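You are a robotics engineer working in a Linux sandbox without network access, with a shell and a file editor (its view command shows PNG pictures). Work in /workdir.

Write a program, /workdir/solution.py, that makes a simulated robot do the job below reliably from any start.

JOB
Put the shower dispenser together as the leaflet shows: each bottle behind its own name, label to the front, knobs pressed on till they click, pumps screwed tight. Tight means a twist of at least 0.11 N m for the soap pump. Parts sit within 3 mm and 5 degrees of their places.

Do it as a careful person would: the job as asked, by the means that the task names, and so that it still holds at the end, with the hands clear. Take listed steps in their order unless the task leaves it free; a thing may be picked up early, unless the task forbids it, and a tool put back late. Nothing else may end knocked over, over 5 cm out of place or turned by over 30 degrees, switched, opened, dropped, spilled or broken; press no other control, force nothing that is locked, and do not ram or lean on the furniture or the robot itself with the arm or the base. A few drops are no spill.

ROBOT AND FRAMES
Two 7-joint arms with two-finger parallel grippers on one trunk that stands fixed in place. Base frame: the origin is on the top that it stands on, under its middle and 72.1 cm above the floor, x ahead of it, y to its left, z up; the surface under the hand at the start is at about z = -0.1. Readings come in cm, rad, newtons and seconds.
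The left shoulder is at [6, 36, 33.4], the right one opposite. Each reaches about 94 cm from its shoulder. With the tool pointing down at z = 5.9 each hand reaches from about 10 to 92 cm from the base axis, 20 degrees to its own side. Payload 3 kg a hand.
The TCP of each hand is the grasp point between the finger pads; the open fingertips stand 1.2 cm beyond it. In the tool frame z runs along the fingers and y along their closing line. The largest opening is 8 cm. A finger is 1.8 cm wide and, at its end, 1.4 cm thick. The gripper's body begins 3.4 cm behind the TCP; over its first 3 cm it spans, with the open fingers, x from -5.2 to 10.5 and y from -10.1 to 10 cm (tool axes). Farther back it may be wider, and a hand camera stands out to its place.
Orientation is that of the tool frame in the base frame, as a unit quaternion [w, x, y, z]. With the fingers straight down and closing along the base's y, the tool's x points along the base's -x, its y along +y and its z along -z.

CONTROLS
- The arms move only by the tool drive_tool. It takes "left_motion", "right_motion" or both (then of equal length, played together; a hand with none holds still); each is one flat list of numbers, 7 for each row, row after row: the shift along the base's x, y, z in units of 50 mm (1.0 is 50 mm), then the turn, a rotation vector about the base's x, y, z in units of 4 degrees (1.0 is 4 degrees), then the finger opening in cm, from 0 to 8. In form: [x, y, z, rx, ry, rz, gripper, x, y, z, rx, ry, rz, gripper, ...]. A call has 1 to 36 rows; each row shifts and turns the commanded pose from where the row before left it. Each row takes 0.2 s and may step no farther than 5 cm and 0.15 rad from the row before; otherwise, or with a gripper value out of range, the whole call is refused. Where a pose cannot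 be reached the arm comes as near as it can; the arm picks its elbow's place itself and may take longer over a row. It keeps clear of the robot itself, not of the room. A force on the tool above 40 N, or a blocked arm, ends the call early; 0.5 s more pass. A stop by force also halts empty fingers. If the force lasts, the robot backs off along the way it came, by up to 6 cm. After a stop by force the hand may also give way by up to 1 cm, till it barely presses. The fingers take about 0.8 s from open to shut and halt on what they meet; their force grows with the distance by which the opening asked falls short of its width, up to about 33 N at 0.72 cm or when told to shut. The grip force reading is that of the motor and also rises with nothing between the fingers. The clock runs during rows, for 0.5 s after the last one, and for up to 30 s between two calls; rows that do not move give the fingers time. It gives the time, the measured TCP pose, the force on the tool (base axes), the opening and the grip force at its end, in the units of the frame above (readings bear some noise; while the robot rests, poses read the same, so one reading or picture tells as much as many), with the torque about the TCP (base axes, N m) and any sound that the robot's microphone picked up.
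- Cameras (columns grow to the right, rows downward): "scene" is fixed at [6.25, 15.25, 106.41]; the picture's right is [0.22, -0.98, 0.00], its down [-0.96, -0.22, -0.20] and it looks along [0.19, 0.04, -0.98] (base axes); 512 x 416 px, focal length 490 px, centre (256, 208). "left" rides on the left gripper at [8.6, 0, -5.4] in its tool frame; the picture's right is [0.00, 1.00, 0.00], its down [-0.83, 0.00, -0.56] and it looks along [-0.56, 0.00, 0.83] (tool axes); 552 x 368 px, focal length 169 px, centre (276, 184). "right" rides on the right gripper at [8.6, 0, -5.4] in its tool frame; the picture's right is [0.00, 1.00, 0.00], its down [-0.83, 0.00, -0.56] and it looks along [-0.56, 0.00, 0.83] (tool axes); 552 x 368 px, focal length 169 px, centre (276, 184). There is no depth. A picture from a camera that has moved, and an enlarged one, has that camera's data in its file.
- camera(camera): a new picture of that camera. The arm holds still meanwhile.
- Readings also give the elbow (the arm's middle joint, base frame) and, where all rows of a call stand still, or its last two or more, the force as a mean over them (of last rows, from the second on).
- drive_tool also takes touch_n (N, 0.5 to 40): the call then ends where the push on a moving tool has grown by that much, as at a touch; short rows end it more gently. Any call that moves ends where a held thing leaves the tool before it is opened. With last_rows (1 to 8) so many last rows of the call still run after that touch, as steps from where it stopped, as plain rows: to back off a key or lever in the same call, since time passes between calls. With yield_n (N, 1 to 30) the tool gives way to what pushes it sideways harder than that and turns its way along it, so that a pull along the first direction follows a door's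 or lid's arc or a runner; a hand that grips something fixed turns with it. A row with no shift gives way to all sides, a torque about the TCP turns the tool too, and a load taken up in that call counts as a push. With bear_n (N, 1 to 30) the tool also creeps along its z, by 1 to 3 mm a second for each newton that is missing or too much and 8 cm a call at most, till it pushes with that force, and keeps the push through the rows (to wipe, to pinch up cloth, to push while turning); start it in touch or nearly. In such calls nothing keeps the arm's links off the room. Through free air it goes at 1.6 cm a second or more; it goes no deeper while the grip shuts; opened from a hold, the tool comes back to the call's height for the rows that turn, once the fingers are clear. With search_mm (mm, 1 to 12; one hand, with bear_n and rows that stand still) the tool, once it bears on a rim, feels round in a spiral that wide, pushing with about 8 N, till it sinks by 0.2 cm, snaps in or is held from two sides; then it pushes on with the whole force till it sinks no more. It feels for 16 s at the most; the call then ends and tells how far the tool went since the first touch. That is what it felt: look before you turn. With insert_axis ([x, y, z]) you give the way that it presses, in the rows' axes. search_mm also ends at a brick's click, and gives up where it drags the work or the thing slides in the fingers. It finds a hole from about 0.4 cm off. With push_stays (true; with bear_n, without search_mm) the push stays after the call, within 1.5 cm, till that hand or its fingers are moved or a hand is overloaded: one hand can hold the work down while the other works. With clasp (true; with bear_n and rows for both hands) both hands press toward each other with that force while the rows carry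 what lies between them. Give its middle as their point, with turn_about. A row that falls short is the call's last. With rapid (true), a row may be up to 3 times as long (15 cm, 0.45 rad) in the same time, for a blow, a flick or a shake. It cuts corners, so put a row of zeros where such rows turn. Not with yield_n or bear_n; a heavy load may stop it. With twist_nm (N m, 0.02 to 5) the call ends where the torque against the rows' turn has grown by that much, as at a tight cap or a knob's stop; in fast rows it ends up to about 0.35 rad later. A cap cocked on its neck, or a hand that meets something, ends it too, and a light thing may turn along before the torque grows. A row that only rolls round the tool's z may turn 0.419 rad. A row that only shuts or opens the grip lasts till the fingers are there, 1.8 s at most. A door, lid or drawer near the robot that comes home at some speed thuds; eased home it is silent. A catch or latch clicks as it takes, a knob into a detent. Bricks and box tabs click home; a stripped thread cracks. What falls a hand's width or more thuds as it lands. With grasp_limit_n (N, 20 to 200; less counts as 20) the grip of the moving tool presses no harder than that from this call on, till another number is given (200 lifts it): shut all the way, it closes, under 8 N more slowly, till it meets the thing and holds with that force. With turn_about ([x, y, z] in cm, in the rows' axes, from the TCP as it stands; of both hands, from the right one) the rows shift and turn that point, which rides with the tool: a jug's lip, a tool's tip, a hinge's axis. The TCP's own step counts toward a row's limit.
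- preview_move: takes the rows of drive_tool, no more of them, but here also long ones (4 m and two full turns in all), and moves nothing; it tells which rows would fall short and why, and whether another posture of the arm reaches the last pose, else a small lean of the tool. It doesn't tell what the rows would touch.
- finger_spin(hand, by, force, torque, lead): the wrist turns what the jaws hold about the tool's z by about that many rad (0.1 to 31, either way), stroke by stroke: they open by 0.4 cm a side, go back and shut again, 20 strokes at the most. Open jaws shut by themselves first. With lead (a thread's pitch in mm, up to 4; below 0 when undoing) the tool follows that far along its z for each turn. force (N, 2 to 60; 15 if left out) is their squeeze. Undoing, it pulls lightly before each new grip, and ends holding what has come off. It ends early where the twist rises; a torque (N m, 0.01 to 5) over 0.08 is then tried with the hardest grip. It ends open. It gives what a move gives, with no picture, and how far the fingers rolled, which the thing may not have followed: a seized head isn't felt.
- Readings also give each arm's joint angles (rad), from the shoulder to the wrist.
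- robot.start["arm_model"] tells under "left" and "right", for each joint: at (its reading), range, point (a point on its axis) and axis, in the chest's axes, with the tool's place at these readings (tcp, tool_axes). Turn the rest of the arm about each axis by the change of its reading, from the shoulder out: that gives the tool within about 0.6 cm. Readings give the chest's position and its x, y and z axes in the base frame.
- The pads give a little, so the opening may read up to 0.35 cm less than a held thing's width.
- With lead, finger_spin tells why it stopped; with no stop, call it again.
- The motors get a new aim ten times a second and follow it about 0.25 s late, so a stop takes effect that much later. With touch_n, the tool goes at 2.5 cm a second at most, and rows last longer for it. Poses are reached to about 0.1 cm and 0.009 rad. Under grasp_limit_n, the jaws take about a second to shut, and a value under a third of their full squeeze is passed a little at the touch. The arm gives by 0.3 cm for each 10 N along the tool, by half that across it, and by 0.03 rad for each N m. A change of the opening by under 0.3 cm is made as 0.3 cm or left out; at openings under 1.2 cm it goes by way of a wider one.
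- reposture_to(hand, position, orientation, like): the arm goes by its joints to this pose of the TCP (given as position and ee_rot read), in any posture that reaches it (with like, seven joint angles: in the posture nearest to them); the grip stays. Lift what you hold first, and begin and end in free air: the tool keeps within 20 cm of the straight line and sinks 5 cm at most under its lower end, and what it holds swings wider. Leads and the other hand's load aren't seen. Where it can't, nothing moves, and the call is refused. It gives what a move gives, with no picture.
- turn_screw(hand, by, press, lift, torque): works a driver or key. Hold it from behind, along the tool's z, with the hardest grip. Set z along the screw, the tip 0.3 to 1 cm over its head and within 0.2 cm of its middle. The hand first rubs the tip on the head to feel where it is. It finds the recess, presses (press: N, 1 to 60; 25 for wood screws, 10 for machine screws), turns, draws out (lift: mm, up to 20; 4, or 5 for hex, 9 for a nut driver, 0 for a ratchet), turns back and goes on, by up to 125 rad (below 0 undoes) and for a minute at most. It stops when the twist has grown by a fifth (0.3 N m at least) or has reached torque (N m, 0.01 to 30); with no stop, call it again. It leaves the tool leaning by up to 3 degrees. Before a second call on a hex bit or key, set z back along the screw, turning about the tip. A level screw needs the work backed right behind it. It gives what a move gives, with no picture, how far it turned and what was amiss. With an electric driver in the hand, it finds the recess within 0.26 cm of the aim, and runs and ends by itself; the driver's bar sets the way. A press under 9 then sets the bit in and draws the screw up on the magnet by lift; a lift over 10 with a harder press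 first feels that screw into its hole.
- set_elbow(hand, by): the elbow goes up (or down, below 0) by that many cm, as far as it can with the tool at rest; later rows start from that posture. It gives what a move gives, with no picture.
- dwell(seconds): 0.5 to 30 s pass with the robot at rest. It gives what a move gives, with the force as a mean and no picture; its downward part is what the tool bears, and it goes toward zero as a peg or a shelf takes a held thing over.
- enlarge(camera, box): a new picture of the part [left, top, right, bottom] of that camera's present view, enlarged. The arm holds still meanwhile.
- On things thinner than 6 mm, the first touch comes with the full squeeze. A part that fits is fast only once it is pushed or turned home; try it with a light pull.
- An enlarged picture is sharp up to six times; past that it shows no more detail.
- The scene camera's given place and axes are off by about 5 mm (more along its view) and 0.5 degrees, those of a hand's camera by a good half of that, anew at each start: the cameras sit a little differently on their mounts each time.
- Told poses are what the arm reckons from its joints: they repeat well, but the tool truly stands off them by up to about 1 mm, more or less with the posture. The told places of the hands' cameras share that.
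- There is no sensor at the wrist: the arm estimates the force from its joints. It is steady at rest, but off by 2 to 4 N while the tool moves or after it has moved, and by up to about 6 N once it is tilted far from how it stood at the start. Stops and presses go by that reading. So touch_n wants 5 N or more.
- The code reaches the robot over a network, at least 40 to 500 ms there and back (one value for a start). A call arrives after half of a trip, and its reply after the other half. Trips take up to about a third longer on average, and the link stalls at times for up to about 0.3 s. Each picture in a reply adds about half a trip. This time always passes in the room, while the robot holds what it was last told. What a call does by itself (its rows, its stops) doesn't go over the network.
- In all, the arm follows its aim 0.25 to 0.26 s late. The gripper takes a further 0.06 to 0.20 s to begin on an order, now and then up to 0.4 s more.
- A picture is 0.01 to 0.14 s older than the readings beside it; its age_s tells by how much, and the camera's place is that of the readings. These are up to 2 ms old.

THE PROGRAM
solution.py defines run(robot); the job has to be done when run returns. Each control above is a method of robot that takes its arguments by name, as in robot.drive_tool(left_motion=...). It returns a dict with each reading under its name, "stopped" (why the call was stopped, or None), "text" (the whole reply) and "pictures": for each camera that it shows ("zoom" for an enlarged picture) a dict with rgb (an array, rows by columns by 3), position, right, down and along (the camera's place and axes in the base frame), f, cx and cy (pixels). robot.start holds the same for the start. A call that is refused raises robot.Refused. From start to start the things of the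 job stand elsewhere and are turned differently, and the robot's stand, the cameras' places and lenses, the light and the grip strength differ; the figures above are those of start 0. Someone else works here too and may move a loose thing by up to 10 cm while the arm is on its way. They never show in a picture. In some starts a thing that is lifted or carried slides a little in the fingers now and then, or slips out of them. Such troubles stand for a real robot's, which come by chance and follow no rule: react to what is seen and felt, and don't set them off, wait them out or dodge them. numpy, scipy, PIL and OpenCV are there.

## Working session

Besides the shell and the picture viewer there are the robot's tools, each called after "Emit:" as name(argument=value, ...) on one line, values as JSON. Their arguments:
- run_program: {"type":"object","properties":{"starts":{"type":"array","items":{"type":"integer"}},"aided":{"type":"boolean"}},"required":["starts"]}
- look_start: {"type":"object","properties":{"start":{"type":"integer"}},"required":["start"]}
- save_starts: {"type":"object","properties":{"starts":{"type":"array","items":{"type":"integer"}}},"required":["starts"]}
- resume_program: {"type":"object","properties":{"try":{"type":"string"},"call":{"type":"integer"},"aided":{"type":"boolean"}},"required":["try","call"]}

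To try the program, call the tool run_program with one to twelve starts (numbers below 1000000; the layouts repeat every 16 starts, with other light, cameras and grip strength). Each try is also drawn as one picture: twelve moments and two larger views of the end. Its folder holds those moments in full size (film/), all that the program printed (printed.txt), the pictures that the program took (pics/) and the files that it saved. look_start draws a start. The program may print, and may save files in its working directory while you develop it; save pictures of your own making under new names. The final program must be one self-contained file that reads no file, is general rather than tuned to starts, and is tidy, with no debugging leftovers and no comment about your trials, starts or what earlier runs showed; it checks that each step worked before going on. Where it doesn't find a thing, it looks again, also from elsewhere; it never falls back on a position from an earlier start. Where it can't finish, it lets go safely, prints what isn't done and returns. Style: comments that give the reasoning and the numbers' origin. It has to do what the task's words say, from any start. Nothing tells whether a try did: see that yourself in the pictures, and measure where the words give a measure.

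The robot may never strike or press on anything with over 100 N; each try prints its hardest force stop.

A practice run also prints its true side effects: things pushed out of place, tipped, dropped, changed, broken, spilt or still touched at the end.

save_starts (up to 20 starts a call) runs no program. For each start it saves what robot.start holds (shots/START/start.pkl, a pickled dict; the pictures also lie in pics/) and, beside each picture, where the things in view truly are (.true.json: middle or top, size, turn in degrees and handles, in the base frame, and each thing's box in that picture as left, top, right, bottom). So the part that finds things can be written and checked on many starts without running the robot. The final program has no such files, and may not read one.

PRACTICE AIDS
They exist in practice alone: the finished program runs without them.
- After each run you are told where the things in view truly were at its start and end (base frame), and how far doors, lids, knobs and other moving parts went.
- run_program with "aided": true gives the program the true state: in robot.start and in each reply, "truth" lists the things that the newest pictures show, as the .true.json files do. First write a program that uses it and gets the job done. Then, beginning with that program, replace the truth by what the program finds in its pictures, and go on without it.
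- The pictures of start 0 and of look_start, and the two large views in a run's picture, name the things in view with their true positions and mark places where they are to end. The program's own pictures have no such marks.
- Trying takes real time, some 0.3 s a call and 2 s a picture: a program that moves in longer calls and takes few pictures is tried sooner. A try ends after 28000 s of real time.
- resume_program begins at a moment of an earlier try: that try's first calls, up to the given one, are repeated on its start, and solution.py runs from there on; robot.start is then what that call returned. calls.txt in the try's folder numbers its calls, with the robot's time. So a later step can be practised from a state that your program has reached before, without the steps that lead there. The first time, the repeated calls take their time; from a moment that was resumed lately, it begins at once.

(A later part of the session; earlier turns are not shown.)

```bash
cd /workdir && cat src/60_body.py
```

```text
# ---------------------------------------------------------------------------
# Moving
# ---------------------------------------------------------------------------

class Trouble(Exception):
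    """A step did not work out. The job then looks again and repeats it."""


class NoWay(Trouble):
    """A move cannot be made; nothing has been touched."""


class Bump(Trouble):
    """A move through what should be free air has been stopped."""


def other_than(hand):
    return HANDS[hand == "left"]


def between(one, other, share):
    twist = turn_vector(other[:3, :3] @ one[:3, :3].T)
    return frame(one[:3, 3] + share * (other[:3, 3] - one[:3, 3]), turn(share * twist) @ one[:3, :3])


def load_balls(shape, grip):
    """Balls over a held part's surface, in the tool frame."""
    points = np.unique(np.round(shape.points / 1.5), axis=0, return_index=True)[1]
    return np.c_[apply(grip, shape.points[points]), np.full(len(points), 0.3)]


class Body:
    """The robot, with its latest readings. It knows the room and keeps the arms clear of it."""

    WALL_GAP = 2.5          # the walls are known to about 1.5 cm
    TRAVEL_GAP = 2.5        # between a travelling hand, or its load, and other things
    ARM_GAP = 9.0           # between the two arms: reposture_to wants about 8 cm ...
    NEAR_GAP = 4.5          # ... and drive_tool about 4
    BUMP = 12.0             # N: twice what the force estimate may be off by in a tilting move

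    def __init__(self, robot, room):
        self.robot, self.room = robot, room
        self.readings = dict(robot.start)
        self.arms = {hand: Arm(robot.start, hand) for hand in HANDS}
        self.asked = {hand: 8.0 for hand in HANDS}      # the opening that each hand was last told
        self.load = {hand: None for hand in HANDS}      # (thing, its pose in the tool frame)
        self.trail = {hand: [] for hand in HANDS}       # tool poses that lead back to travelling height
        self.fixed = [(STAND, np.eye(4)), (BOOM, BOOM_POSE)] \
            + [(FOOT, shift(*arm.shoulder[:2])) for arm in self.arms.values()]
        self.fixed_blocks = Blocks(self.fixed)
        self.feet = {hand: Blocks([foot]) for hand, foot in zip(HANDS, self.fixed[2:])}
        self.random = np.random.default_rng(0)
        self.still = True
        self.catches = 0        # how many knobs have been heard to snap on, and not to pop off again

    def call(self, control, **arguments):
        try:
            reply = getattr(self.robot, control)(**arguments)
        except self.robot.Refused as refusal:
            raise NoWay(f"{control} was refused: {refusal}") from None
        self.readings.update(reply)
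        self.still = control == "dwell"
        heard = "".join(line for line in reply["text"].splitlines() if line.startswith("heard"))
        self.catches += heard.count("snap") - heard.count("pop")
        for hand, load in self.load.items():
            if load:
                part, grip = load
                part.pose = self.tool(hand) @ grip
                empty = self.opening(hand) < 0.5 * part.width_at(inverse(grip))
                if empty or "left the tool" in (reply["stopped"] or ""):
                    self.load[hand] = None
                    part.lose()
                    raise Trouble(f"the {part.name} slipped out of the fingers")
        return reply

    def settle(self):
        """The arm creeps on by about half a millimetre after a move."""
        if not self.still:
            self.call("dwell", seconds=0.5)

    def joints(self, hand):
        return np.array(self.readings[f"{hand}_joint angles"], float)

    def opening(self, hand):
        return self.readings[f"{hand}_gripper_width"]

    def force(self, hand):
        return np.array(self.readings[f"{hand}_ft_force"], float)

    def tool(self, hand):
        axes = Rotation.from_quat(np.roll(self.readings[f"{hand}_ee_rot"], -1)).as_matrix()
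        return frame(self.readings[f"{hand}_position"], axes)

    def balls(self, hand, joints=None):
        """Arm and hand together, for each posture."""
        joints = self.joints(hand) if joints is None else joints
        arm = self.arms[hand]
        parts = arm.balls(joints), carried(arm.tool_pose(joints), HAND_HULL)
        return np.hstack([part[0] for part in parts]), np.hstack([part[1] for part in parts])

    # -- clearance ----------------------------------------------------------

    def tool_gaps(self, poses, balls, blocks, floor=0.0):
        """Gaps from balls that ride on the tool to the table, to the things on it and to the robot's fixed parts."""
        centres, radii = carried(poses, balls)
        above = (centres[..., 2] - radii).min(1) - self.room.level - floor
        return np.array([above, blocks.gap(centres, radii), self.fixed_blocks.gap(centres, radii)])

    def tool_gap(self, poses, balls, blocks, floor=0.0):
        return self.tool_gaps(poses, balls, blocks, floor).min(0)

    def travel_slack(self, poses, balls, blocks):
        return self.tool_gap(poses, balls, blocks, self.room.cruise) - self.TRAVEL_GAP

    def arm_slack(self, hand, joints, blocks, travelling):
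        return self.arm_slacks(hand, joints, blocks, travelling).min(0)

    def arm_slacks(self, hand, joints, blocks, travelling):
        """How much more room than needed the arm has from walls, things and the robot's own parts."""
        arm = self.arms[hand]
        centres, radii = self.balls(hand, joints)
        links = np.r_[arm.ball_links, np.full(len(HAND_HULL), 7)]

        def of(first, last):
            chosen = (links >= first) & (links <= last)
            return centres[:, chosen], radii[chosen]

        outer = of(2, 6)
        body = carried(arm.tool_pose(joints), HAND_BALLS)
        foot = self.feet[other_than(hand)]
        shoulder = self.arms[other_than(hand)].shoulder[None, None], np.array([10.0])
        return np.array([self.room.wall_gap(*of(2, 7)) - self.WALL_GAP,
                         (outer[0][..., 2] - outer[1]).min(1) - travelling * self.room.cruise - 2,
                         blocks.gap(*of(2, 5)) - 1.5, blocks.gap(*of(6, 6)) - 0.3,
                         self.fixed_blocks.gap(*outer) - 1.5, self.fixed_blocks.gap(*body) - 2.3,
                         foot.gap(*outer, 13.0) - (self.ARM_GAP if travelling else self.NEAR_GAP),
                         ball_gap(of(2, 7), shoulder) - travelling * self.ARM_GAP,
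                         foot.gap(*body, 8.0) - (self.NEAR_GAP if travelling else 3.0),
                         ball_gap(of(0, 1), of(5, 6)) - 1, ball_gap(of(0, 3), body) - 1.5])

    def travel_balls(self, hand):
        balls = [HAND_BALLS, finger_balls(self.opening(hand))]
        if self.load[hand]:
            balls.append(load_balls(self.load[hand][0].shape, self.load[hand][1]))
        return np.vstack(balls)

    def surroundings(self, *but):
        return self.room.blocks([*but, *(load[0] for load in self.load.values() if load)])

    # -- choosing postures ----------------------------------------------------

    def strain(self, hand, joints, slack):
        return self.arms[hand].awkwardness(joints) + 0.25 * np.maximum(3 - slack, 0) ** 2

    def follow(self, hand, lines, blocks, travelling=True):
        """The best postures along each line of tool poses: (costs, joints). No way costs infinity."""
        arm, lines = self.arms[hand], np.array(lines)
        costs, chosen = np.full(len(lines), np.inf), np.zeros(lines.shape[:2] + (7,))
        if not len(lines):
            return costs, chosen
        if len(lines) > 100:    # in lots, to spare memory
            lots = [self.follow(hand, lines[k:k + 100], blocks, travelling) for k in range(0, len(lines), 100)]
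            return tuple(np.concatenate(column) for column in zip(*lots))
        seeds = [np.vstack([self.joints(hand), arm.seeds(line[0], 0 if travelling else 10, self.random)])
                 for line in lines]
        owner = np.repeat(np.arange(len(lines)), len(seeds[0]))
        path, cost = np.vstack(seeds)[:, None], np.zeros(len(owner))
        for k in range(lines.shape[1]):
            joints, good = arm.solve(lines[owner, k], path[:, -1])
            if k:
                good &= np.abs(joints - path[:, -1])[:, :6].max(1) < 0.7
            if not good.any():
                return costs, chosen
            slack = np.full(len(good), -1.0)
            slack[good] = self.arm_slack(hand, joints[good], blocks, travelling)
            cost = np.maximum(cost, self.strain(hand, joints, slack))
            good = slack > 0
            path, cost, owner = np.hstack([path, joints[:, None]])[good], cost[good], owner[good]
            if not good.any():
                return costs, chosen
        cost += 0.1 * np.abs(path[:, -1] - self.joints(hand)).max(1)
        for k in np.argsort(-cost):
            costs[owner[k]], chosen[owner[k]] = cost[k], path[k, 1:]
        return costs, chosen

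    def dips(self, hand, goals, heights, openings, blocks):
        """Like follow, for going straight up from each tool pose among the things."""
        costs, chosen = np.full(len(goals), np.inf), np.zeros((len(goals), 2, 7))
        poses = np.repeat(goals[:, None], 2 + int(max(heights) / 2), 1)
        poses[..., 2, 3] += np.linspace(0, heights, poses.shape[1]).T

        def gaps(lines, balls):
            return self.tool_gap(lines.reshape(-1, 4, 4), balls, blocks).reshape(len(lines), -1).min(1)

        body, fingers = gaps(poses, HAND_BALLS), np.zeros(len(goals))
        for opening in set(openings):
            fingers[openings == opening] = gaps(poses[openings == opening], finger_balls(opening))
        free = (body > 0.5) & (fingers > 0)
        costs[free], chosen[free] = self.follow(hand, poses[free][:, [0, -1]], blocks, False)
        return costs + np.maximum(1.8 - body, 0), chosen

    def way_out(self, hand, joints, pairs):
        """Postures, joined by straight tool moves, from one among the things to one fit for travel; or None.

        pairs: balls that ride on the tool, each lot with the blocks that it has to keep off."""
        arm, ways, count = self.arms[hand], [(0.0, [joints])], 150
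        both, blocks = np.vstack([balls for balls, _ in pairs]), pairs[0][1]

        def gaps(poses):
            return np.min([self.tool_gap(poses, *pair) for pair in pairs], 0)

        least_gap = min(0.8, gaps(arm.tool_pose(joints))[0] - 0.1)
        least_slack = min(0.0, self.arm_slack(hand, joints, blocks, False)[0] - 0.1)
        # Straight up if that is roomy; else random legs, each round going on from the best ends so far.
        for tries in (4, count, count, count):
            parents = self.random.integers(len(ways), size=tries)
            now, cost = np.array([ways[k][1][-1] for k in parents]), np.array([ways[k][0] for k in parents])
            starts = arm.tool_pose(now)
            wild = self.random.uniform(0, 1, (tries, 1)) * (np.arange(tries)[:, None] > 3)
            moves, twists = wild * self.random.normal(0, 8, (tries, 3)), wild * self.random.normal(0, 0.3, (tries, 3))
            centres, radii = carried(starts, both)
            short = self.room.level + self.room.cruise + self.TRAVEL_GAP - (centres[..., 2] - radii).min(1)
            stretch = 1 + wild[:, 0] * np.where(np.arange(tries) % 3 == 2, -1, 0.25)
            moves[:, 2] = (np.maximum(short, 0) + 2.5) * stretch
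            moves[:4, 2] += (0, 2, 4, 6)
            cost += 0.03 * np.linalg.norm(moves, axis=1) + 0.5 * np.linalg.norm(twists, axis=1)
            alive = np.arange(tries)
            for share in np.linspace(0.1, 1, 10):
                poses = starts[alive]
                poses[:, :3, :3] = Rotation.from_rotvec(share * twists[alive]).as_matrix() @ poses[:, :3, :3]
                poses[:, :3, 3] += share * moves[alive]
                moved, good = arm.solve(poses, now[alive], rounds=12)
                slack, gap = self.arm_slack(hand, moved, blocks, False), gaps(poses)
                good &= (np.abs(moved - now[alive]).max(1) < 0.3) & (slack > least_slack) & (gap > least_gap)
                now[alive] = moved
                cost[alive] += 0.1 * (self.strain(hand, moved, slack) + 2 * np.maximum(2 - gap, 0))
                alive = alive[good]
                if not len(alive):
                    break
            else:
                slack = np.minimum(self.arm_slack(hand, now[alive], blocks, True),
                                   self.travel_slack(arm.tool_pose(now[alive]), both, blocks))
                if slack.max() > 0:
                    k = min(alive[slack > 0], key=lambda k: cost[k] + 0.5 * arm.awkwardness(now[k]))
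                    return ways[parents[k]][1] + [now[k]]
                best = alive[np.argsort(cost[alive] - 0.3 * slack)[:8]]
                ways = ways[:1] + [(cost[k], ways[parents[k]][1] + [now[k]]) for k in best]
        return None

    def free_steps(self, hand, poses, blocks, balls):
        """How many of these tool poses, which lead on from the present one, the arm can pass through."""
        arm, joints = self.arms[hand], [self.joints(hand)]
        for pose in poses:
            reached, good = arm.solve(pose, joints[-1:])
            if not good[0]:
                break
            joints.append(reached[0])
        joints = np.array(joints)
        slacks = np.array([self.arm_slack(hand, joints, blocks, False),
                           self.tool_gap(arm.tool_pose(joints), balls, blocks) - 0.8,
                           ball_gap(self.balls(hand, joints), self.balls(other_than(hand))) - self.NEAR_GAP])
        return int(np.cumprod(np.all(slacks >= np.minimum(slacks[:, :1] - 0.1, 0), 0)).sum()) - 1

    def is_free(self, hand, goal):
        """Whether the tool, with its load, can go straight from here to a pose close by."""
        poses = [between(self.tool(hand), goal, k / 6) for k in range(1, 7)]
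        return self.free_steps(hand, poses, self.surroundings(), self.travel_balls(hand)) == len(poses)

    def can_glide(self, hand, poses):
        """Ask the robot itself whether it can go through these poses, since its own limits are what counts."""
        rows = []
        for here, there in zip([self.tool(hand), *poses], poses):
            leg = np.r_[(there[:3, 3] - here[:3, 3]) / 5, np.degrees(turn_vector(there[:3, :3] @ here[:3, :3].T)) / 4]
            rows += [*(leg / 4).tolist(), self.asked[hand]] * 4
        text = self.robot.preview_move(**{f"{hand}_motion": rows})["text"]
        if "fall short" in text: print('   preview', text[:260]) #DEV
        return "fall short" not in text

    # -- moves ----------------------------------------------------------------

    def swing(self, hand, route, splits=3):
        """Go along a route. False if the arm took another posture on the way, for which the rest wasn't planned."""
        for joints in route:
            halves = [(self.joints(hand) + joints) / 2, joints]
            poses = self.arms[hand].tool_pose(np.linspace(self.joints(hand), joints, 20))
            # reposture_to is free to choose its way and knows no walls; short legs leave it little choice.
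            tilting = np.linalg.norm(np.diff(poses[:, 2, :3], axis=0), axis=1).sum()
            if tilting > (0.6 if self.load[hand] else 1.2):
                as_planned = self.swing(hand, halves, splits)
            else:
                try:
                    self.call("reposture_to", hand=hand, position=poses[-1, :3, 3].tolist(), like=joints.tolist(),
                              orientation=np.roll(Rotation.from_matrix(poses[-1, :3, :3]).as_quat(), 1).tolist())
                    as_planned = True
                    if np.abs(self.joints(hand) - joints).max() > 0.3: print('   POSTURE', joints, self.joints(hand)) #DEV
                except NoWay:
                    # A leg that the robot refuses may yet go in shorter ones.
                    if not splits:
                        raise
                    as_planned = self.swing(hand, halves, splits - 1)
            if self.readings["stopped"]:
                raise Bump(self.readings["stopped"])
            if not as_planned or (np.abs(self.joints(hand) - joints).max() > 0.3 and joints is not route[-1]):
                return False
        return True

    def make_way(self, hand, passing, working, thorough):
        """Take the other arm away if it is near postures that this one will travel through or work in."""
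        idle = other_than(hand)
        centres, radii = self.balls(hand, np.array([*passing, *working]))
        margins = np.array([self.ARM_GAP] * len(passing) + [self.NEAR_GAP] * len(working))
        swept = centres.reshape(1, -1, 3), (margins[:, None] + radii).ravel()
        now = ball_gap(self.balls(idle), swept)[0]
        if now > 2:
            return
        foot = shift(*self.arms[idle].shoulder[:2])
        spots = [[foot @ spin(z=bearing) @ shift(out, 0, high) @ pointing_down(0)]
                 for bearing in rad(np.arange(-100, 101, 20)) for out in (32, 42, 52) for high in (34, 48)]
        costs, joints = self.follow(idle, spots, self.surroundings())
        gaps, beside = np.array([[ball_gap(self.balls(idle, posture), other)[0] for other in (swept, self.balls(hand))]
                                 for posture in joints[:, 0]]).T
        costs = np.where((gaps > now + 0.5) & (beside > self.ARM_GAP),
                         costs - 0.3 * np.minimum(gaps, 16) - 2 * np.minimum(gaps, 2), np.inf)
        for rank, k in enumerate(np.argsort(costs)[:6]):
            route = np.isfinite(costs[k]) and Router(self, idle, joints[k, 0]).route(thorough and rank > 3)
            with contextlib.suppress(NoWay):
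                if route and self.swing(idle, route):
                    return

    def travel(self, hand, goal, then=(), thorough=False):
        """Go through free air to a posture. then: postures that will follow, which need room too."""
        for either in HANDS:
            self.rise(either)
        for _ in range(3):
            route = Router(self, hand, goal, alone=True).route(thorough)
            if route:
                legs = zip([self.joints(hand)] + route, route)
                self.make_way(hand, [joints for leg in legs for joints in np.linspace(*leg, 10)], then, thorough)
                route = Router(self, hand, goal).route(thorough, route[:-1])
            if not route:
                break
            if self.swing(hand, route):
                return
        raise NoWay(f"no clear way for the {hand} arm")

    def descend(self, hand, poses):
        """Go in among the things, slowly enough to stop at a touch, and remember the way back."""
        for pose in poses:
            self.trail[hand].append(self.tool(hand))
            self.glide(hand, pose, touch_n=self.BUMP)
        self.trail[hand].append(self.tool(hand))

    def rise(self, hand):
        """Go back the way the hand came, and on until hand and load are fit for travel."""
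        trail, self.trail[hand] = self.trail[hand], []
        if trail and trail[-1][2, 3] > self.tool(hand)[2, 3] + 0.2:
            # No part weighs near 12 N, so a load that pulls back that hard is caught on something.
            if self.step(hand, UP * (trail[-1][2, 3] - self.tool(hand)[2, 3]), touch_n=self.BUMP)["stopped"] \
                    and self.load[hand]:
                raise Trouble(f"the {self.release(hand).name} is stuck")
        for pose in trail[::-1]:
            if apart(pose, self.tool(hand)) > 0.5 or angle_between(pose, self.tool(hand)) > 0.05:
                if not self.gets_to(hand, pose):
                    break
        for _ in range(4):
            balls, blocks = self.travel_balls(hand), self.surroundings()
            if self.travel_slack(self.tool(hand)[None], balls, blocks)[0] >= -0.5:
                return
            way = self.way_out(hand, self.joints(hand), [(balls, blocks)])
            poses = self.arms[hand].tool_pose(way[1:]) if way else [shift(z=3.0) @ self.tool(hand)]
            all(self.gets_to(hand, pose, touch_n=self.BUMP) for pose in poses)

    def gets_to(self, hand, goal, **options):
        """A straight move that may fail."""
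        stopped = self.step_to(hand, goal, **options)["stopped"]
        return not stopped and apart(self.tool(hand), goal) < 1.0 and angle_between(self.tool(hand), goal) < 0.1

    def step(self, hand, move=(0, 0, 0), twist=(0, 0, 0), speed=12.0, rate=0.6, wait=0, **options):
        """Shift (cm) and turn (rad) the tool evenly, at speed cm/s or rate rad/s; then wait some rows."""
        count = int(np.ceil(max(np.linalg.norm(move) / speed, np.linalg.norm(twist) / rate, 0.1) / 0.2))
        count = min(count, 36 - wait)
        row = [*np.divide(move, 5 * count), *np.degrees(twist) / (4 * count), self.asked[hand]]
        rows = row * count + [0, 0, 0, 0, 0, 0, self.asked[hand]] * wait
        return self.call("drive_tool", **{f"{hand}_motion": [float(v) for v in rows]}, **options)

    def step_to(self, hand, goal, **options):
        here = self.tool(hand)
        return self.step(hand, goal[:3, 3] - here[:3, 3], turn_vector(goal[:3, :3] @ here[:3, :3].T), **options)

    def glide(self, hand, goal, **options):
        """A straight move that should meet nothing."""
        reply = self.step_to(hand, goal, **options)
        if reply["stopped"]:
            raise Bump(reply["stopped"])
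        if apart(self.tool(hand), goal) > 1.0:
            raise Trouble(f"the {hand} hand fell short of its goal")

    def glide_exactly(self, hand, goal, within=0.04):
        """One move ends up to a millimetre off; small further ones take up the rest."""
        for _ in range(3):
            self.glide(hand, goal, speed=4.0, wait=2)
            if apart(self.tool(hand), goal) < within and angle_between(self.tool(hand), goal) < within / 8:
                break

    def set_opening(self, hand, width, **options):
        self.asked[hand] = float(np.clip(width, 0, 8))
        return self.step(hand, **options)

    def release(self, hand, spare=1.0):
        """Let go of the load, and return it."""
        (part, grip), self.load[hand] = self.load[hand], None
        self.set_opening(hand, max(part.span_at(inverse(grip)), self.opening(hand)) + spare, wait=3)
        return part
```

```bash
cd /workdir && cat src/62_route.py src/45_room.py src/40_arm.py
```

```text
class Router:
    """Finds postures from an arm's present one to a goal, such that even joint moves between them are clear."""

    def __init__(self, body, hand, goal, alone=False):
        self.body, self.hand, self.arm, self.random = body, hand, body.arms[hand], body.random
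        self.blocks, self.balls = body.surroundings(), body.travel_balls(hand)
        self.other = None if alone else body.balls(other_than(hand))
        self.lean = 20      # degrees; a load is kept as upright as the arm allows, lest it shift
        self.nodes = np.array([body.joints(hand), goal])
        self.ends = self.arm.tool_pose(self.nodes)
        self.cramped = self.slacks(self.nodes)[:, None] - 0.4
        self.known = {}

    def slacks(self, joints):
        body, poses = self.body, self.arm.tool_pose(joints)
        rows = [*body.tool_gaps(poses, self.balls, self.blocks, body.room.cruise) - body.TRAVEL_GAP,
                *body.arm_slacks(self.hand, joints, self.blocks, True)]
        if self.other:
            rows += [ball_gap(body.balls(self.hand, joints), self.other) - body.ARM_GAP,
                     ball_gap(carried(poses, self.balls[len(HAND_BALLS):]), self.other) - body.NEAR_GAP]
        if body.load[self.hand]:
            upright = poses[:, 2, :3] @ body.load[self.hand][1][:3, 2]
            rows.append((self.lean - np.degrees(np.arccos(np.clip(upright, -1, 1)))) / 10)
        return np.array(rows)

    def allows(self, joints):
        """Each kind of gap may be as tight as it is at an end; those to table and things only near that end."""
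        away = np.linalg.norm(self.arm.tool_pose(joints)[:, None, :3, 3] - self.ends[:, :3, 3], axis=2)
        least = self.cramped + 0.25 * away * (np.arange(len(self.cramped)) < 2)[:, None, None]
        return np.all(self.slacks(joints) >= np.minimum(least.min(2), 0), 0)

    def is_clear(self, one, other):
        steps = np.linspace(one, other, 3 + int(np.abs(other - one).max() / 0.04))
        tips = self.arm.tool_pose(steps)[:, :3, 3]
        # reposture_to itself allows the tool 20 cm off the straight line and 5 cm under its ends.
        straight = np.linalg.norm(tips - np.linspace(tips[0], tips[-1], len(tips)), axis=1).max() < 15
        return straight and tips[:, 2].min() > min(tips[[0, -1], 2]) - 3 and self.allows(steps).all()

    def through(self, more):
        """The shortest route through the postures so far and these, or None. Legs are checked as they are needed."""
        self.nodes = nodes = np.vstack([self.nodes, *more])
        lengths = 1 + np.linalg.norm(nodes[:, None] - nodes, axis=2) + 0.2 * self.arm.awkwardness(nodes)
        for _ in range(150):
            for (i, j), good in self.known.items():
                if not good:
                    lengths[i, j] = lengths[j, i] = np.inf
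            before = dijkstra(lengths, indices=1, return_predecessors=True)[1]
            if before[0] < 0:
                break
            order = [0]
            while order[-1] != 1:
                order.append(before[order[-1]])
            legs = [tuple(sorted(leg)) for leg in zip(order, order[1:])]
            self.known.update({leg: self.is_clear(*nodes[list(leg)]) for leg in legs if leg not in self.known})
            if all(self.known[leg] for leg in legs):
                return list(nodes[order[1:]])
        return None

    def detours(self, spread):
        """Roomy postures with the tool up to about spread cm beside and above the straight way."""
        arm, random, (start, goal) = self.arm, self.random, self.nodes[:2]
        shares = np.r_[0, 0, 1, 1, random.uniform(0, 1, 40)]
        poses = [shift(*random.normal(0, spread, 2) * (0 < share < 1), random.uniform(2, 10 + spread))
                 @ between(*self.ends, share) for share in shares]
        seeds = start + shares[:, None] * (goal - start)
        for pose, seeded in zip(poses, arm.tool_pose(seeds)):
            # Turn about the vertical the way the joints do, which need not be the short way.
            gap = seeded[:2, :3] @ pose[:2, :3].T
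            pose[:3, :3] = turn(UP * np.arctan2(gap[1, 0] - gap[0, 1], np.trace(gap))) @ pose[:3, :3]
        seeds = np.clip(seeds + random.normal(0, spread / 50, seeds.shape), arm.low + 0.1, arm.high - 0.1)
        # Out of a tight corner it helps to move some joints before the others.
        mixed = np.where(random.uniform(size=(spread - 4, 7)) < 0.5, start, goal)
        swung = [np.r_[one[0], other[1:]] for one, other in ((start, goal), (goal, start)) if spread == 12]
        joints = np.vstack([arm.solve(np.array(poses), seeds, spare=0.1)[0], seeds[:spread - 4], mixed, *swung])
        return joints[np.all(self.slacks(joints) > 0.3, 0)]

    def explore(self):
        """Grow a tree of short legs from each end until the two meet. Returns the postures that join the ends."""
        arm, random, weights = self.arm, self.random, np.array([1, 1, 0.7, 0.7, 0.4, 0.4, 0.15])
        nodes, parents, trees = self.nodes[:2], [-1, -1], np.array([0, 1])
        for tree in (0, 1) * 25:
            own, others = np.flatnonzero(trees == tree), np.flatnonzero(trees != tree)
            gaps = np.linalg.norm((nodes[others, None] - nodes[own]) * weights, axis=2).min(1)
            sought = others[np.argsort(gaps * random.uniform(1, 2, len(gaps)))[:8]]
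            astray = nodes[random.choice(len(nodes), 24)] + random.normal(0, 0.9, (24, 7))
            aims = np.vstack([nodes[sought], np.clip(astray, arm.low + 0.15, arm.high - 0.15)])
            near = own[np.linalg.norm((aims[:, None] - nodes[own]) * weights, axis=2).argmin(1)]
            shares = np.minimum(0.8 / np.abs((aims - nodes[near]) * weights).max(1, keepdims=True), 1)
            steps = np.linspace(nodes[near], nodes[near] + shares * (aims - nodes[near]), 17, axis=1)[:, 1:]
            free = np.cumprod(self.allows(steps.reshape(-1, 7)).reshape(len(aims), -1), 1).sum(1)
            for k, aim in enumerate(sought):
                if shares[k] == 1 and free[k] == 16:
                    chain = [near[k], aim]
                    for node in chain:
                        chain += [parents[node]] * (parents[node] > 1)
                    return nodes[chain]
            grown = np.flatnonzero(free > 4)
            nodes = np.vstack([nodes, steps[grown, np.where(free[grown] == 16, 15, free[grown] - 3)]])
            parents, trees = [*parents, *near[grown].tolist()], np.r_[trees, [tree] * len(grown)]
        return []

    def route(self, thorough=False, hints=()):
        """The route, or None. A thorough search also finds winding ones, such as round the camera's boom."""
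        route = self.through(hints)
        for spread, self.lean in ((4, 20), (12, 20), (20, 40), (30, 60), (30, 90)):
            route = route or self.through(self.detours(spread))
        if thorough and not route:
            self.nodes, self.known = self.nodes[:2], {}
            route = self.through(hints) or self.through(self.explore()) or self.through(self.explore())
        return route


# ---------------------------------------------------------------------------
# What is in the way
# ---------------------------------------------------------------------------

# Balls (link, x, y, z, radius) that cover the right arm, from its shoulder, all joints at zero.
# The left arm is its mirror image.
ARM_BALLS = np.array([
    (0, 0, -7.5, 0, 6), (0, 0, -2, 0, 6.5), (1, 0, 2, 0, 6.5), (1, 0, 7.5, 0, 6), (1, 0, 3, 7, 6.5),
    (1, 0, 0, 13, 6.2), (1, 0, 0, 18, 6), (2, 0, 0, 22, 6), (2, 3, 2, 27, 6), (2, 8.2, 6, 31.6, 5.6),
    (2, 8.2, 2, 31.6, 5.8), (3, 8.2, -2, 31.6, 5.8), (3, 8.2, -6, 31.6, 5.6), (3, 2, -1, 37, 6),
    (3, 0, 0, 42, 6), (4, 0, 0, 48, 6), (4, 0, 4.5, 52, 5), (4, 0, 8, 57, 3.6), (4, 0, 9, 62, 3.6),
    (4, 0, 8, 70, 5.4), (4, 0, 3, 70, 5.4), (5, 0, -1, 70, 5.4), (5, -8.8, 0, 65.5, 5.2),
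    (5, -8.8, 0, 71, 4.9), (6, -8.8, 0, 75.8, 4.6)])
# The same for the hand (x, y, z, radius in the tool frame): the body's underside, its bulk, the plug on
# its back, the camera with its strut, and the wrist's rim with its side grip and cable. The two hands
# have these last on opposite sides, so both sides are covered.
HAND_BALLS = np.array(
    [(x, y, -4.7, 1.3) for x in (-1, 1) for y in np.linspace(-8.9, 8.9, 11)]
    + [(0, y, z, 2.4) for y in np.linspace(-7.9, 7.9, 7) for z in (-6.5, -8.9)]
    + [(-4.1, y, z, 1.2) for y in (-0.8, 0.8) for z in (-5.3, -6.4, -7.5)]
    + [(9.3, y, -6.3, 1.7) for y in (-0.5, 0.5)] + [(6.6, 0, -7.7, 1.3), (4, 0, -9, 1.4)]
    + [(3 * np.cos(a), 3 * np.sin(a), -12.2, 1.6) for a in rad(np.arange(0, 360, 36))]
    + [(x, y, -12.7, 2.1) for x in (-1.7, 1.7) for y in (-6.8, 6.8)] + [(0, y, -11.5, 2) for y in (-8.5, 8.5)])
HAND_HULL = np.array([(0, y, -7, 4.5) for y in (-6.5, 0, 6.5)] + [(0, y, -12, 4.5) for y in (-5, 5)]
                     + [(0, y, -1.5, 3.5) for y in (-3, 3)] + [(8, 0, -6.5, 3.5)])
FINGER_BALLS = np.array([(x, y, z, 0.45) for x in (-0.62, 0.62) for y in (0.45, 0.95) for z in (0.75, 0)]
                        + [(x, y, z, 0.7) for x in (-0.45, 0.45) for y, z in ((1.3, -1), (1.9, -1.9), (2.1, -2.9))])
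# The robot's own fixed parts: the arms' feet and first links, and the scene camera's foot and boom.
FOOT = Shape([rounded(11.4, 9.5, 7, [(0, 0), (0, 5)]) - (4.1, 0, 0),
              rounded(10, 7.2, 7, [(0, 0), (0, 14)]) - (3.3, 0, 0), lathe([(6.2, 0), (6.2, 37)])], 9)
PLATE = Shape([box(-17, 9.5, -10.5, 10.5, -0.5, 0)], 30)
STAND = Shape([lathe([(6, 0), (6, 6)]), box(-12, 5, -3.5, 3.5, 0, 12.5)], 9)
CLAMP = Shape([lathe([(8, 0), (8, 14)])], 9)
BOOM = Shape([lathe([(2.6, 0), (2.6, 100)])], 50)
BOOM_POSE = shift(-0.8, 0, 8) @ spin(y=rad(-12))


class Blocks:
    """Shapes as round-cornered blocks, for measuring distances."""

    def __init__(self, placed):
        rows = []
        for shape, pose in placed:
            for solid in shape.solids:
                middle, half = (solid.max(0) + solid.min(0)) / 2, np.ptp(solid, axis=0) / 2
                radius = (half[:2].sum() - np.abs(solid - middle)[:, :2].sum(1).max()) / (2 - np.sqrt(2))
                rows.append((inverse(pose @ frame(middle)), half, min(radius, *half[:2]), apply(pose, solid)))
        self.rows = [(back, half, radius, spots.min(0), spots.max(0)) for back, half, radius, spots in rows]

    def gap(self, centres, radii, far=6.0):
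        """For each posture (first axis) the least gap between its balls and the blocks, up to far."""
        gaps = np.full(centres.shape[:2], far)
        reach = np.broadcast_to(radii, gaps.shape)
        x, y, z = np.ascontiguousarray(centres.transpose(2, 0, 1))
        wide = reach + far
        for back, half, radius, low, high in self.rows:
            near = (z - wide < high[2]) & (y - wide < high[1]) & (y + wide > low[1]) \
                & (x - wide < high[0]) & (x + wide > low[0])
            if near.any():
                out = np.abs(apply(back, centres[near])) - half + (radius, radius, 0)
                side = np.hypot(*np.maximum(out[:, :2], 0).T) + np.minimum(out[:, :2].max(1), 0) - radius
                distance = np.hypot(np.maximum(side, 0), np.maximum(out[:, 2], 0)) \
                    + np.minimum(np.maximum(side, out[:, 2]), 0)
                gaps[near] = np.minimum(gaps[near], distance - reach[near])
        return gaps.min(1)


def carried(poses, balls):
    """Centres and radii of balls that ride on each of the poses."""
    return balls[:, :3] @ poses[:, :3, :3].transpose(0, 2, 1) + poses[:, None, :3, 3], balls[:, 3]


def finger_balls(opening):
    one = FINGER_BALLS + (0, opening / 2, 0, 0)
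    return np.vstack([one, one * (1, -1, 1, 1)])


def ball_gap(one, other):
    distances = np.linalg.norm(one[0][:, :, None] - other[0][:, None], axis=3)
    return (distances - one[1][:, None] - other[1]).min((1, 2))


class Room:
    """The table, the walls at three of its edges, and the things on it."""

    def __init__(self, things):
        self.things = things
        self.level = 0.0            # the top's height
        self.cruise = 28.0          # travel stays above this: anything might stand lower down, unseen or moved
        self.table, self.width = None, None
        self.bar_rest = None        # where the bar first lay: its wooden rest stays there

    def wall_gap(self, centres, radii):
        local = apply(inverse(self.table), centres)
        return (np.minimum(-local[..., 0], self.width / 2 - np.abs(local[..., 1])) - radii).min(-1)

    def spots(self, step, inset):
        """A grid of points on the table's top."""
        deep, across = np.arange(inset - TABLE_DEEP, -inset, step), np.arange(inset, self.width - inset, step)
        return apply(self.table, list(itertools.product(deep, across - self.width / 2, [self.level])))

    def placed(self, but=()):
        names = [thing.name for thing in but]
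        return [(thing.shape, thing.pose) for thing in self.things
                if thing.pose is not None and thing.name not in names]

    def share_in_sight(self, eye, points, thing):
        """The share of these points, on or near a thing, that the other things leave in sight from there."""
        hidden = np.zeros(len(points), bool)
        for shape, pose in self.placed([thing, *thing.bearers]):
            hidden |= shape.hides(apply(inverse(pose), eye), apply(inverse(pose), points))
        return 1 - hidden.mean()

    def blocks(self, but=(), extra=()):
        # The leaflet leans back; an upright block round it would claim the air above it.
        return Blocks([(LEAFLET_BERTH, pose @ LEAFLET_LEAN) if shape is LEAFLET else (shape, pose)
                       for shape, pose in [*self.placed(but), *extra]])


# ---------------------------------------------------------------------------
# Arm kinematics
# ---------------------------------------------------------------------------

class Arm:
    """The joint chain given in the start's arm model. All methods take many postures at once."""

    def __init__(self, start, hand):
        model = start["arm_model"][hand]
        chest = frame(start["chest position"], np.array(start["chest axes"], float).T)
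        self.at = np.array(model["at"])
        self.low, self.high = np.array(model["range"]).T
        self.points = apply(chest, model["point"])
        self.axes = unit(np.array(model["axis"]) @ chest[:3, :3].T)
        self.tool = chest @ frame(model["tcp"], Rotation.from_matrix(np.array(model["tool_axes"]).T).as_matrix())
        self.shoulder = self.points[0]
        self.roll_sign = np.sign(self.axes[6] @ self.tool[:3, 2])
        self.cross = np.array([np.cross(np.eye(3), axis) for axis in self.axes])
        self.ball_links = ARM_BALLS[:, 0].astype(int)
        upright = self.chain(np.zeros(7))[0]
        mirror = (1, -1 if hand == "left" else 1, 1)
        self.ball_centres = np.array([apply(inverse(upright[link]), self.shoulder + ball[1:4] * mirror)
                                      for link, ball in zip(self.ball_links, ARM_BALLS)])

    def chain(self, joints):
        """How each link has moved from the model's posture: (postures, 7, 4, 4)."""
        angles = (np.atleast_2d(joints) - self.at)[..., None, None]
        turns = np.eye(3) + np.sin(angles) * self.cross + (1 - np.cos(angles)) * (self.cross @ self.cross)
        links = np.zeros(turns.shape[:2] + (4, 4))
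        links[..., :3, :3], links[..., 3, 3] = turns, 1
        links[..., :3, 3] = self.points - (turns @ self.points[..., None])[..., 0]
        for k in range(1, 7):
            links[:, k] = links[:, k - 1] @ links[:, k]
        return links

    def tool_pose(self, joints):
        return self.chain(joints)[:, 6] @ self.tool

    def balls(self, joints):
        links = self.chain(joints)[:, self.ball_links]
        return (links[..., :3, :3] @ self.ball_centres[..., None])[..., 0] + links[..., :3, 3], ARM_BALLS[:, 4]

    def joint_lines(self, links):
        turns = links[..., :3, :3]
        return (turns @ self.points[..., None])[..., 0] + links[..., :3, 3], (turns @ self.axes[..., None])[..., 0]

    def solve(self, goals, seeds, rounds=40, spare=0.04):
        """Damped least squares from each seed: the postures, and which of them reach their goal."""
        joints = np.array(seeds, float)
        goals = np.broadcast_to(goals, (len(joints), 4, 4))
        todo = np.arange(len(joints))
        for _ in range(rounds):
            links = self.chain(joints[todo])
            tool = links[:, 6] @ self.tool
            # A radian counts as much as 20 cm.
            error = np.hstack([(goals[todo, :3, 3] - tool[:, :3, 3]) / 20,
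                               turn_vector(goals[todo, :3, :3] @ tool[:, :3, :3].transpose(0, 2, 1))])
            size = np.linalg.norm(error, axis=1)
            points, axes = self.joint_lines(links)
            slopes = np.concatenate([np.cross(axes, tool[:, None, :3, 3] - points) / 20, axes], 2)
            free = np.ones((len(todo), 7, 1))
            for _ in range(2):      # the second pass leaves out the joints that ran into a limit
                used = slopes * free
                damping = (0.0005 + 0.03 * np.minimum(size, 1))[:, None, None] * np.eye(6)
                step = (used @ np.linalg.solve(used.transpose(0, 2, 1) @ used + damping, error[..., None]))[..., 0]
                aim = joints[todo] + step / np.maximum(1, np.abs(step).max(1, keepdims=True) / 0.5)
                free[((aim < self.low + spare) & (joints[todo] < self.low + spare + 0.01))
                     | ((aim > self.high - spare) & (joints[todo] > self.high - spare - 0.01))] = 0
            going = size > 5e-4
            todo = todo[going]
            joints[todo] = np.clip(aim[going], self.low + spare, self.high - spare)
            if not len(todo):
                break
        return joints, ~np.isin(np.arange(len(joints)), todo)

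    def seeds(self, goal, extra, random):
        """First guesses: elbow up and swung by various amounts, and for hard places some random ones."""
        out = goal[:3, 3] - 20 * goal[:3, 2] - self.shoulder
        bearing = np.arctan2(out[1], out[0]) * self.axes[0, 2]
        lean, bend = (np.interp(np.hypot(*out[:2]), (25, 80), ends) for ends in ((-0.7, 0.9), (2.9, 1.1)))
        seeds = [(bearing + swing, lean, -swing, bend, 0, 1.1, 0) for swing in (0, 0.6, -0.6, 1.3, -1.3)]
        seeds += [(bearing + 0.3 * side, 0.3, 0, 2.8, 2 * side, 0.1, 0) for side in (1, -1) if extra]
        seeds = np.vstack([seeds, random.uniform((bearing - 2, -1.5, -2.5, bend, -2.7, -0.3, 0),
                                                 (bearing + 2, 1.5, 2.5, bend, 2.7, 2, 0), (extra, 7))])
        across = goal[:3, 0] @ self.tool_pose(seeds)[:, :3, :2]
        middle = (self.low[6] + self.high[6]) / 2
        seeds[:, 6] = middle + wrap(self.roll_sign * np.arctan2(across[:, 1], across[:, 0]) - middle)
        return np.clip(seeds, self.low + 0.1, self.high - 0.1)

    def awkwardness(self, joints):
        """A cost that grows near the joints' limits, near full stretch and with a twisted arm."""
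        spare = np.minimum(joints - self.low, self.high - joints)
        return (25 * np.sum(np.maximum(0.3 - spare, 0) ** 2, -1) + 8 * np.maximum(1.2 - joints[..., 3], 0) ** 2
                + 0.25 * joints[..., 2] ** 2 + 0.5 * joints[..., 4] ** 2)
```

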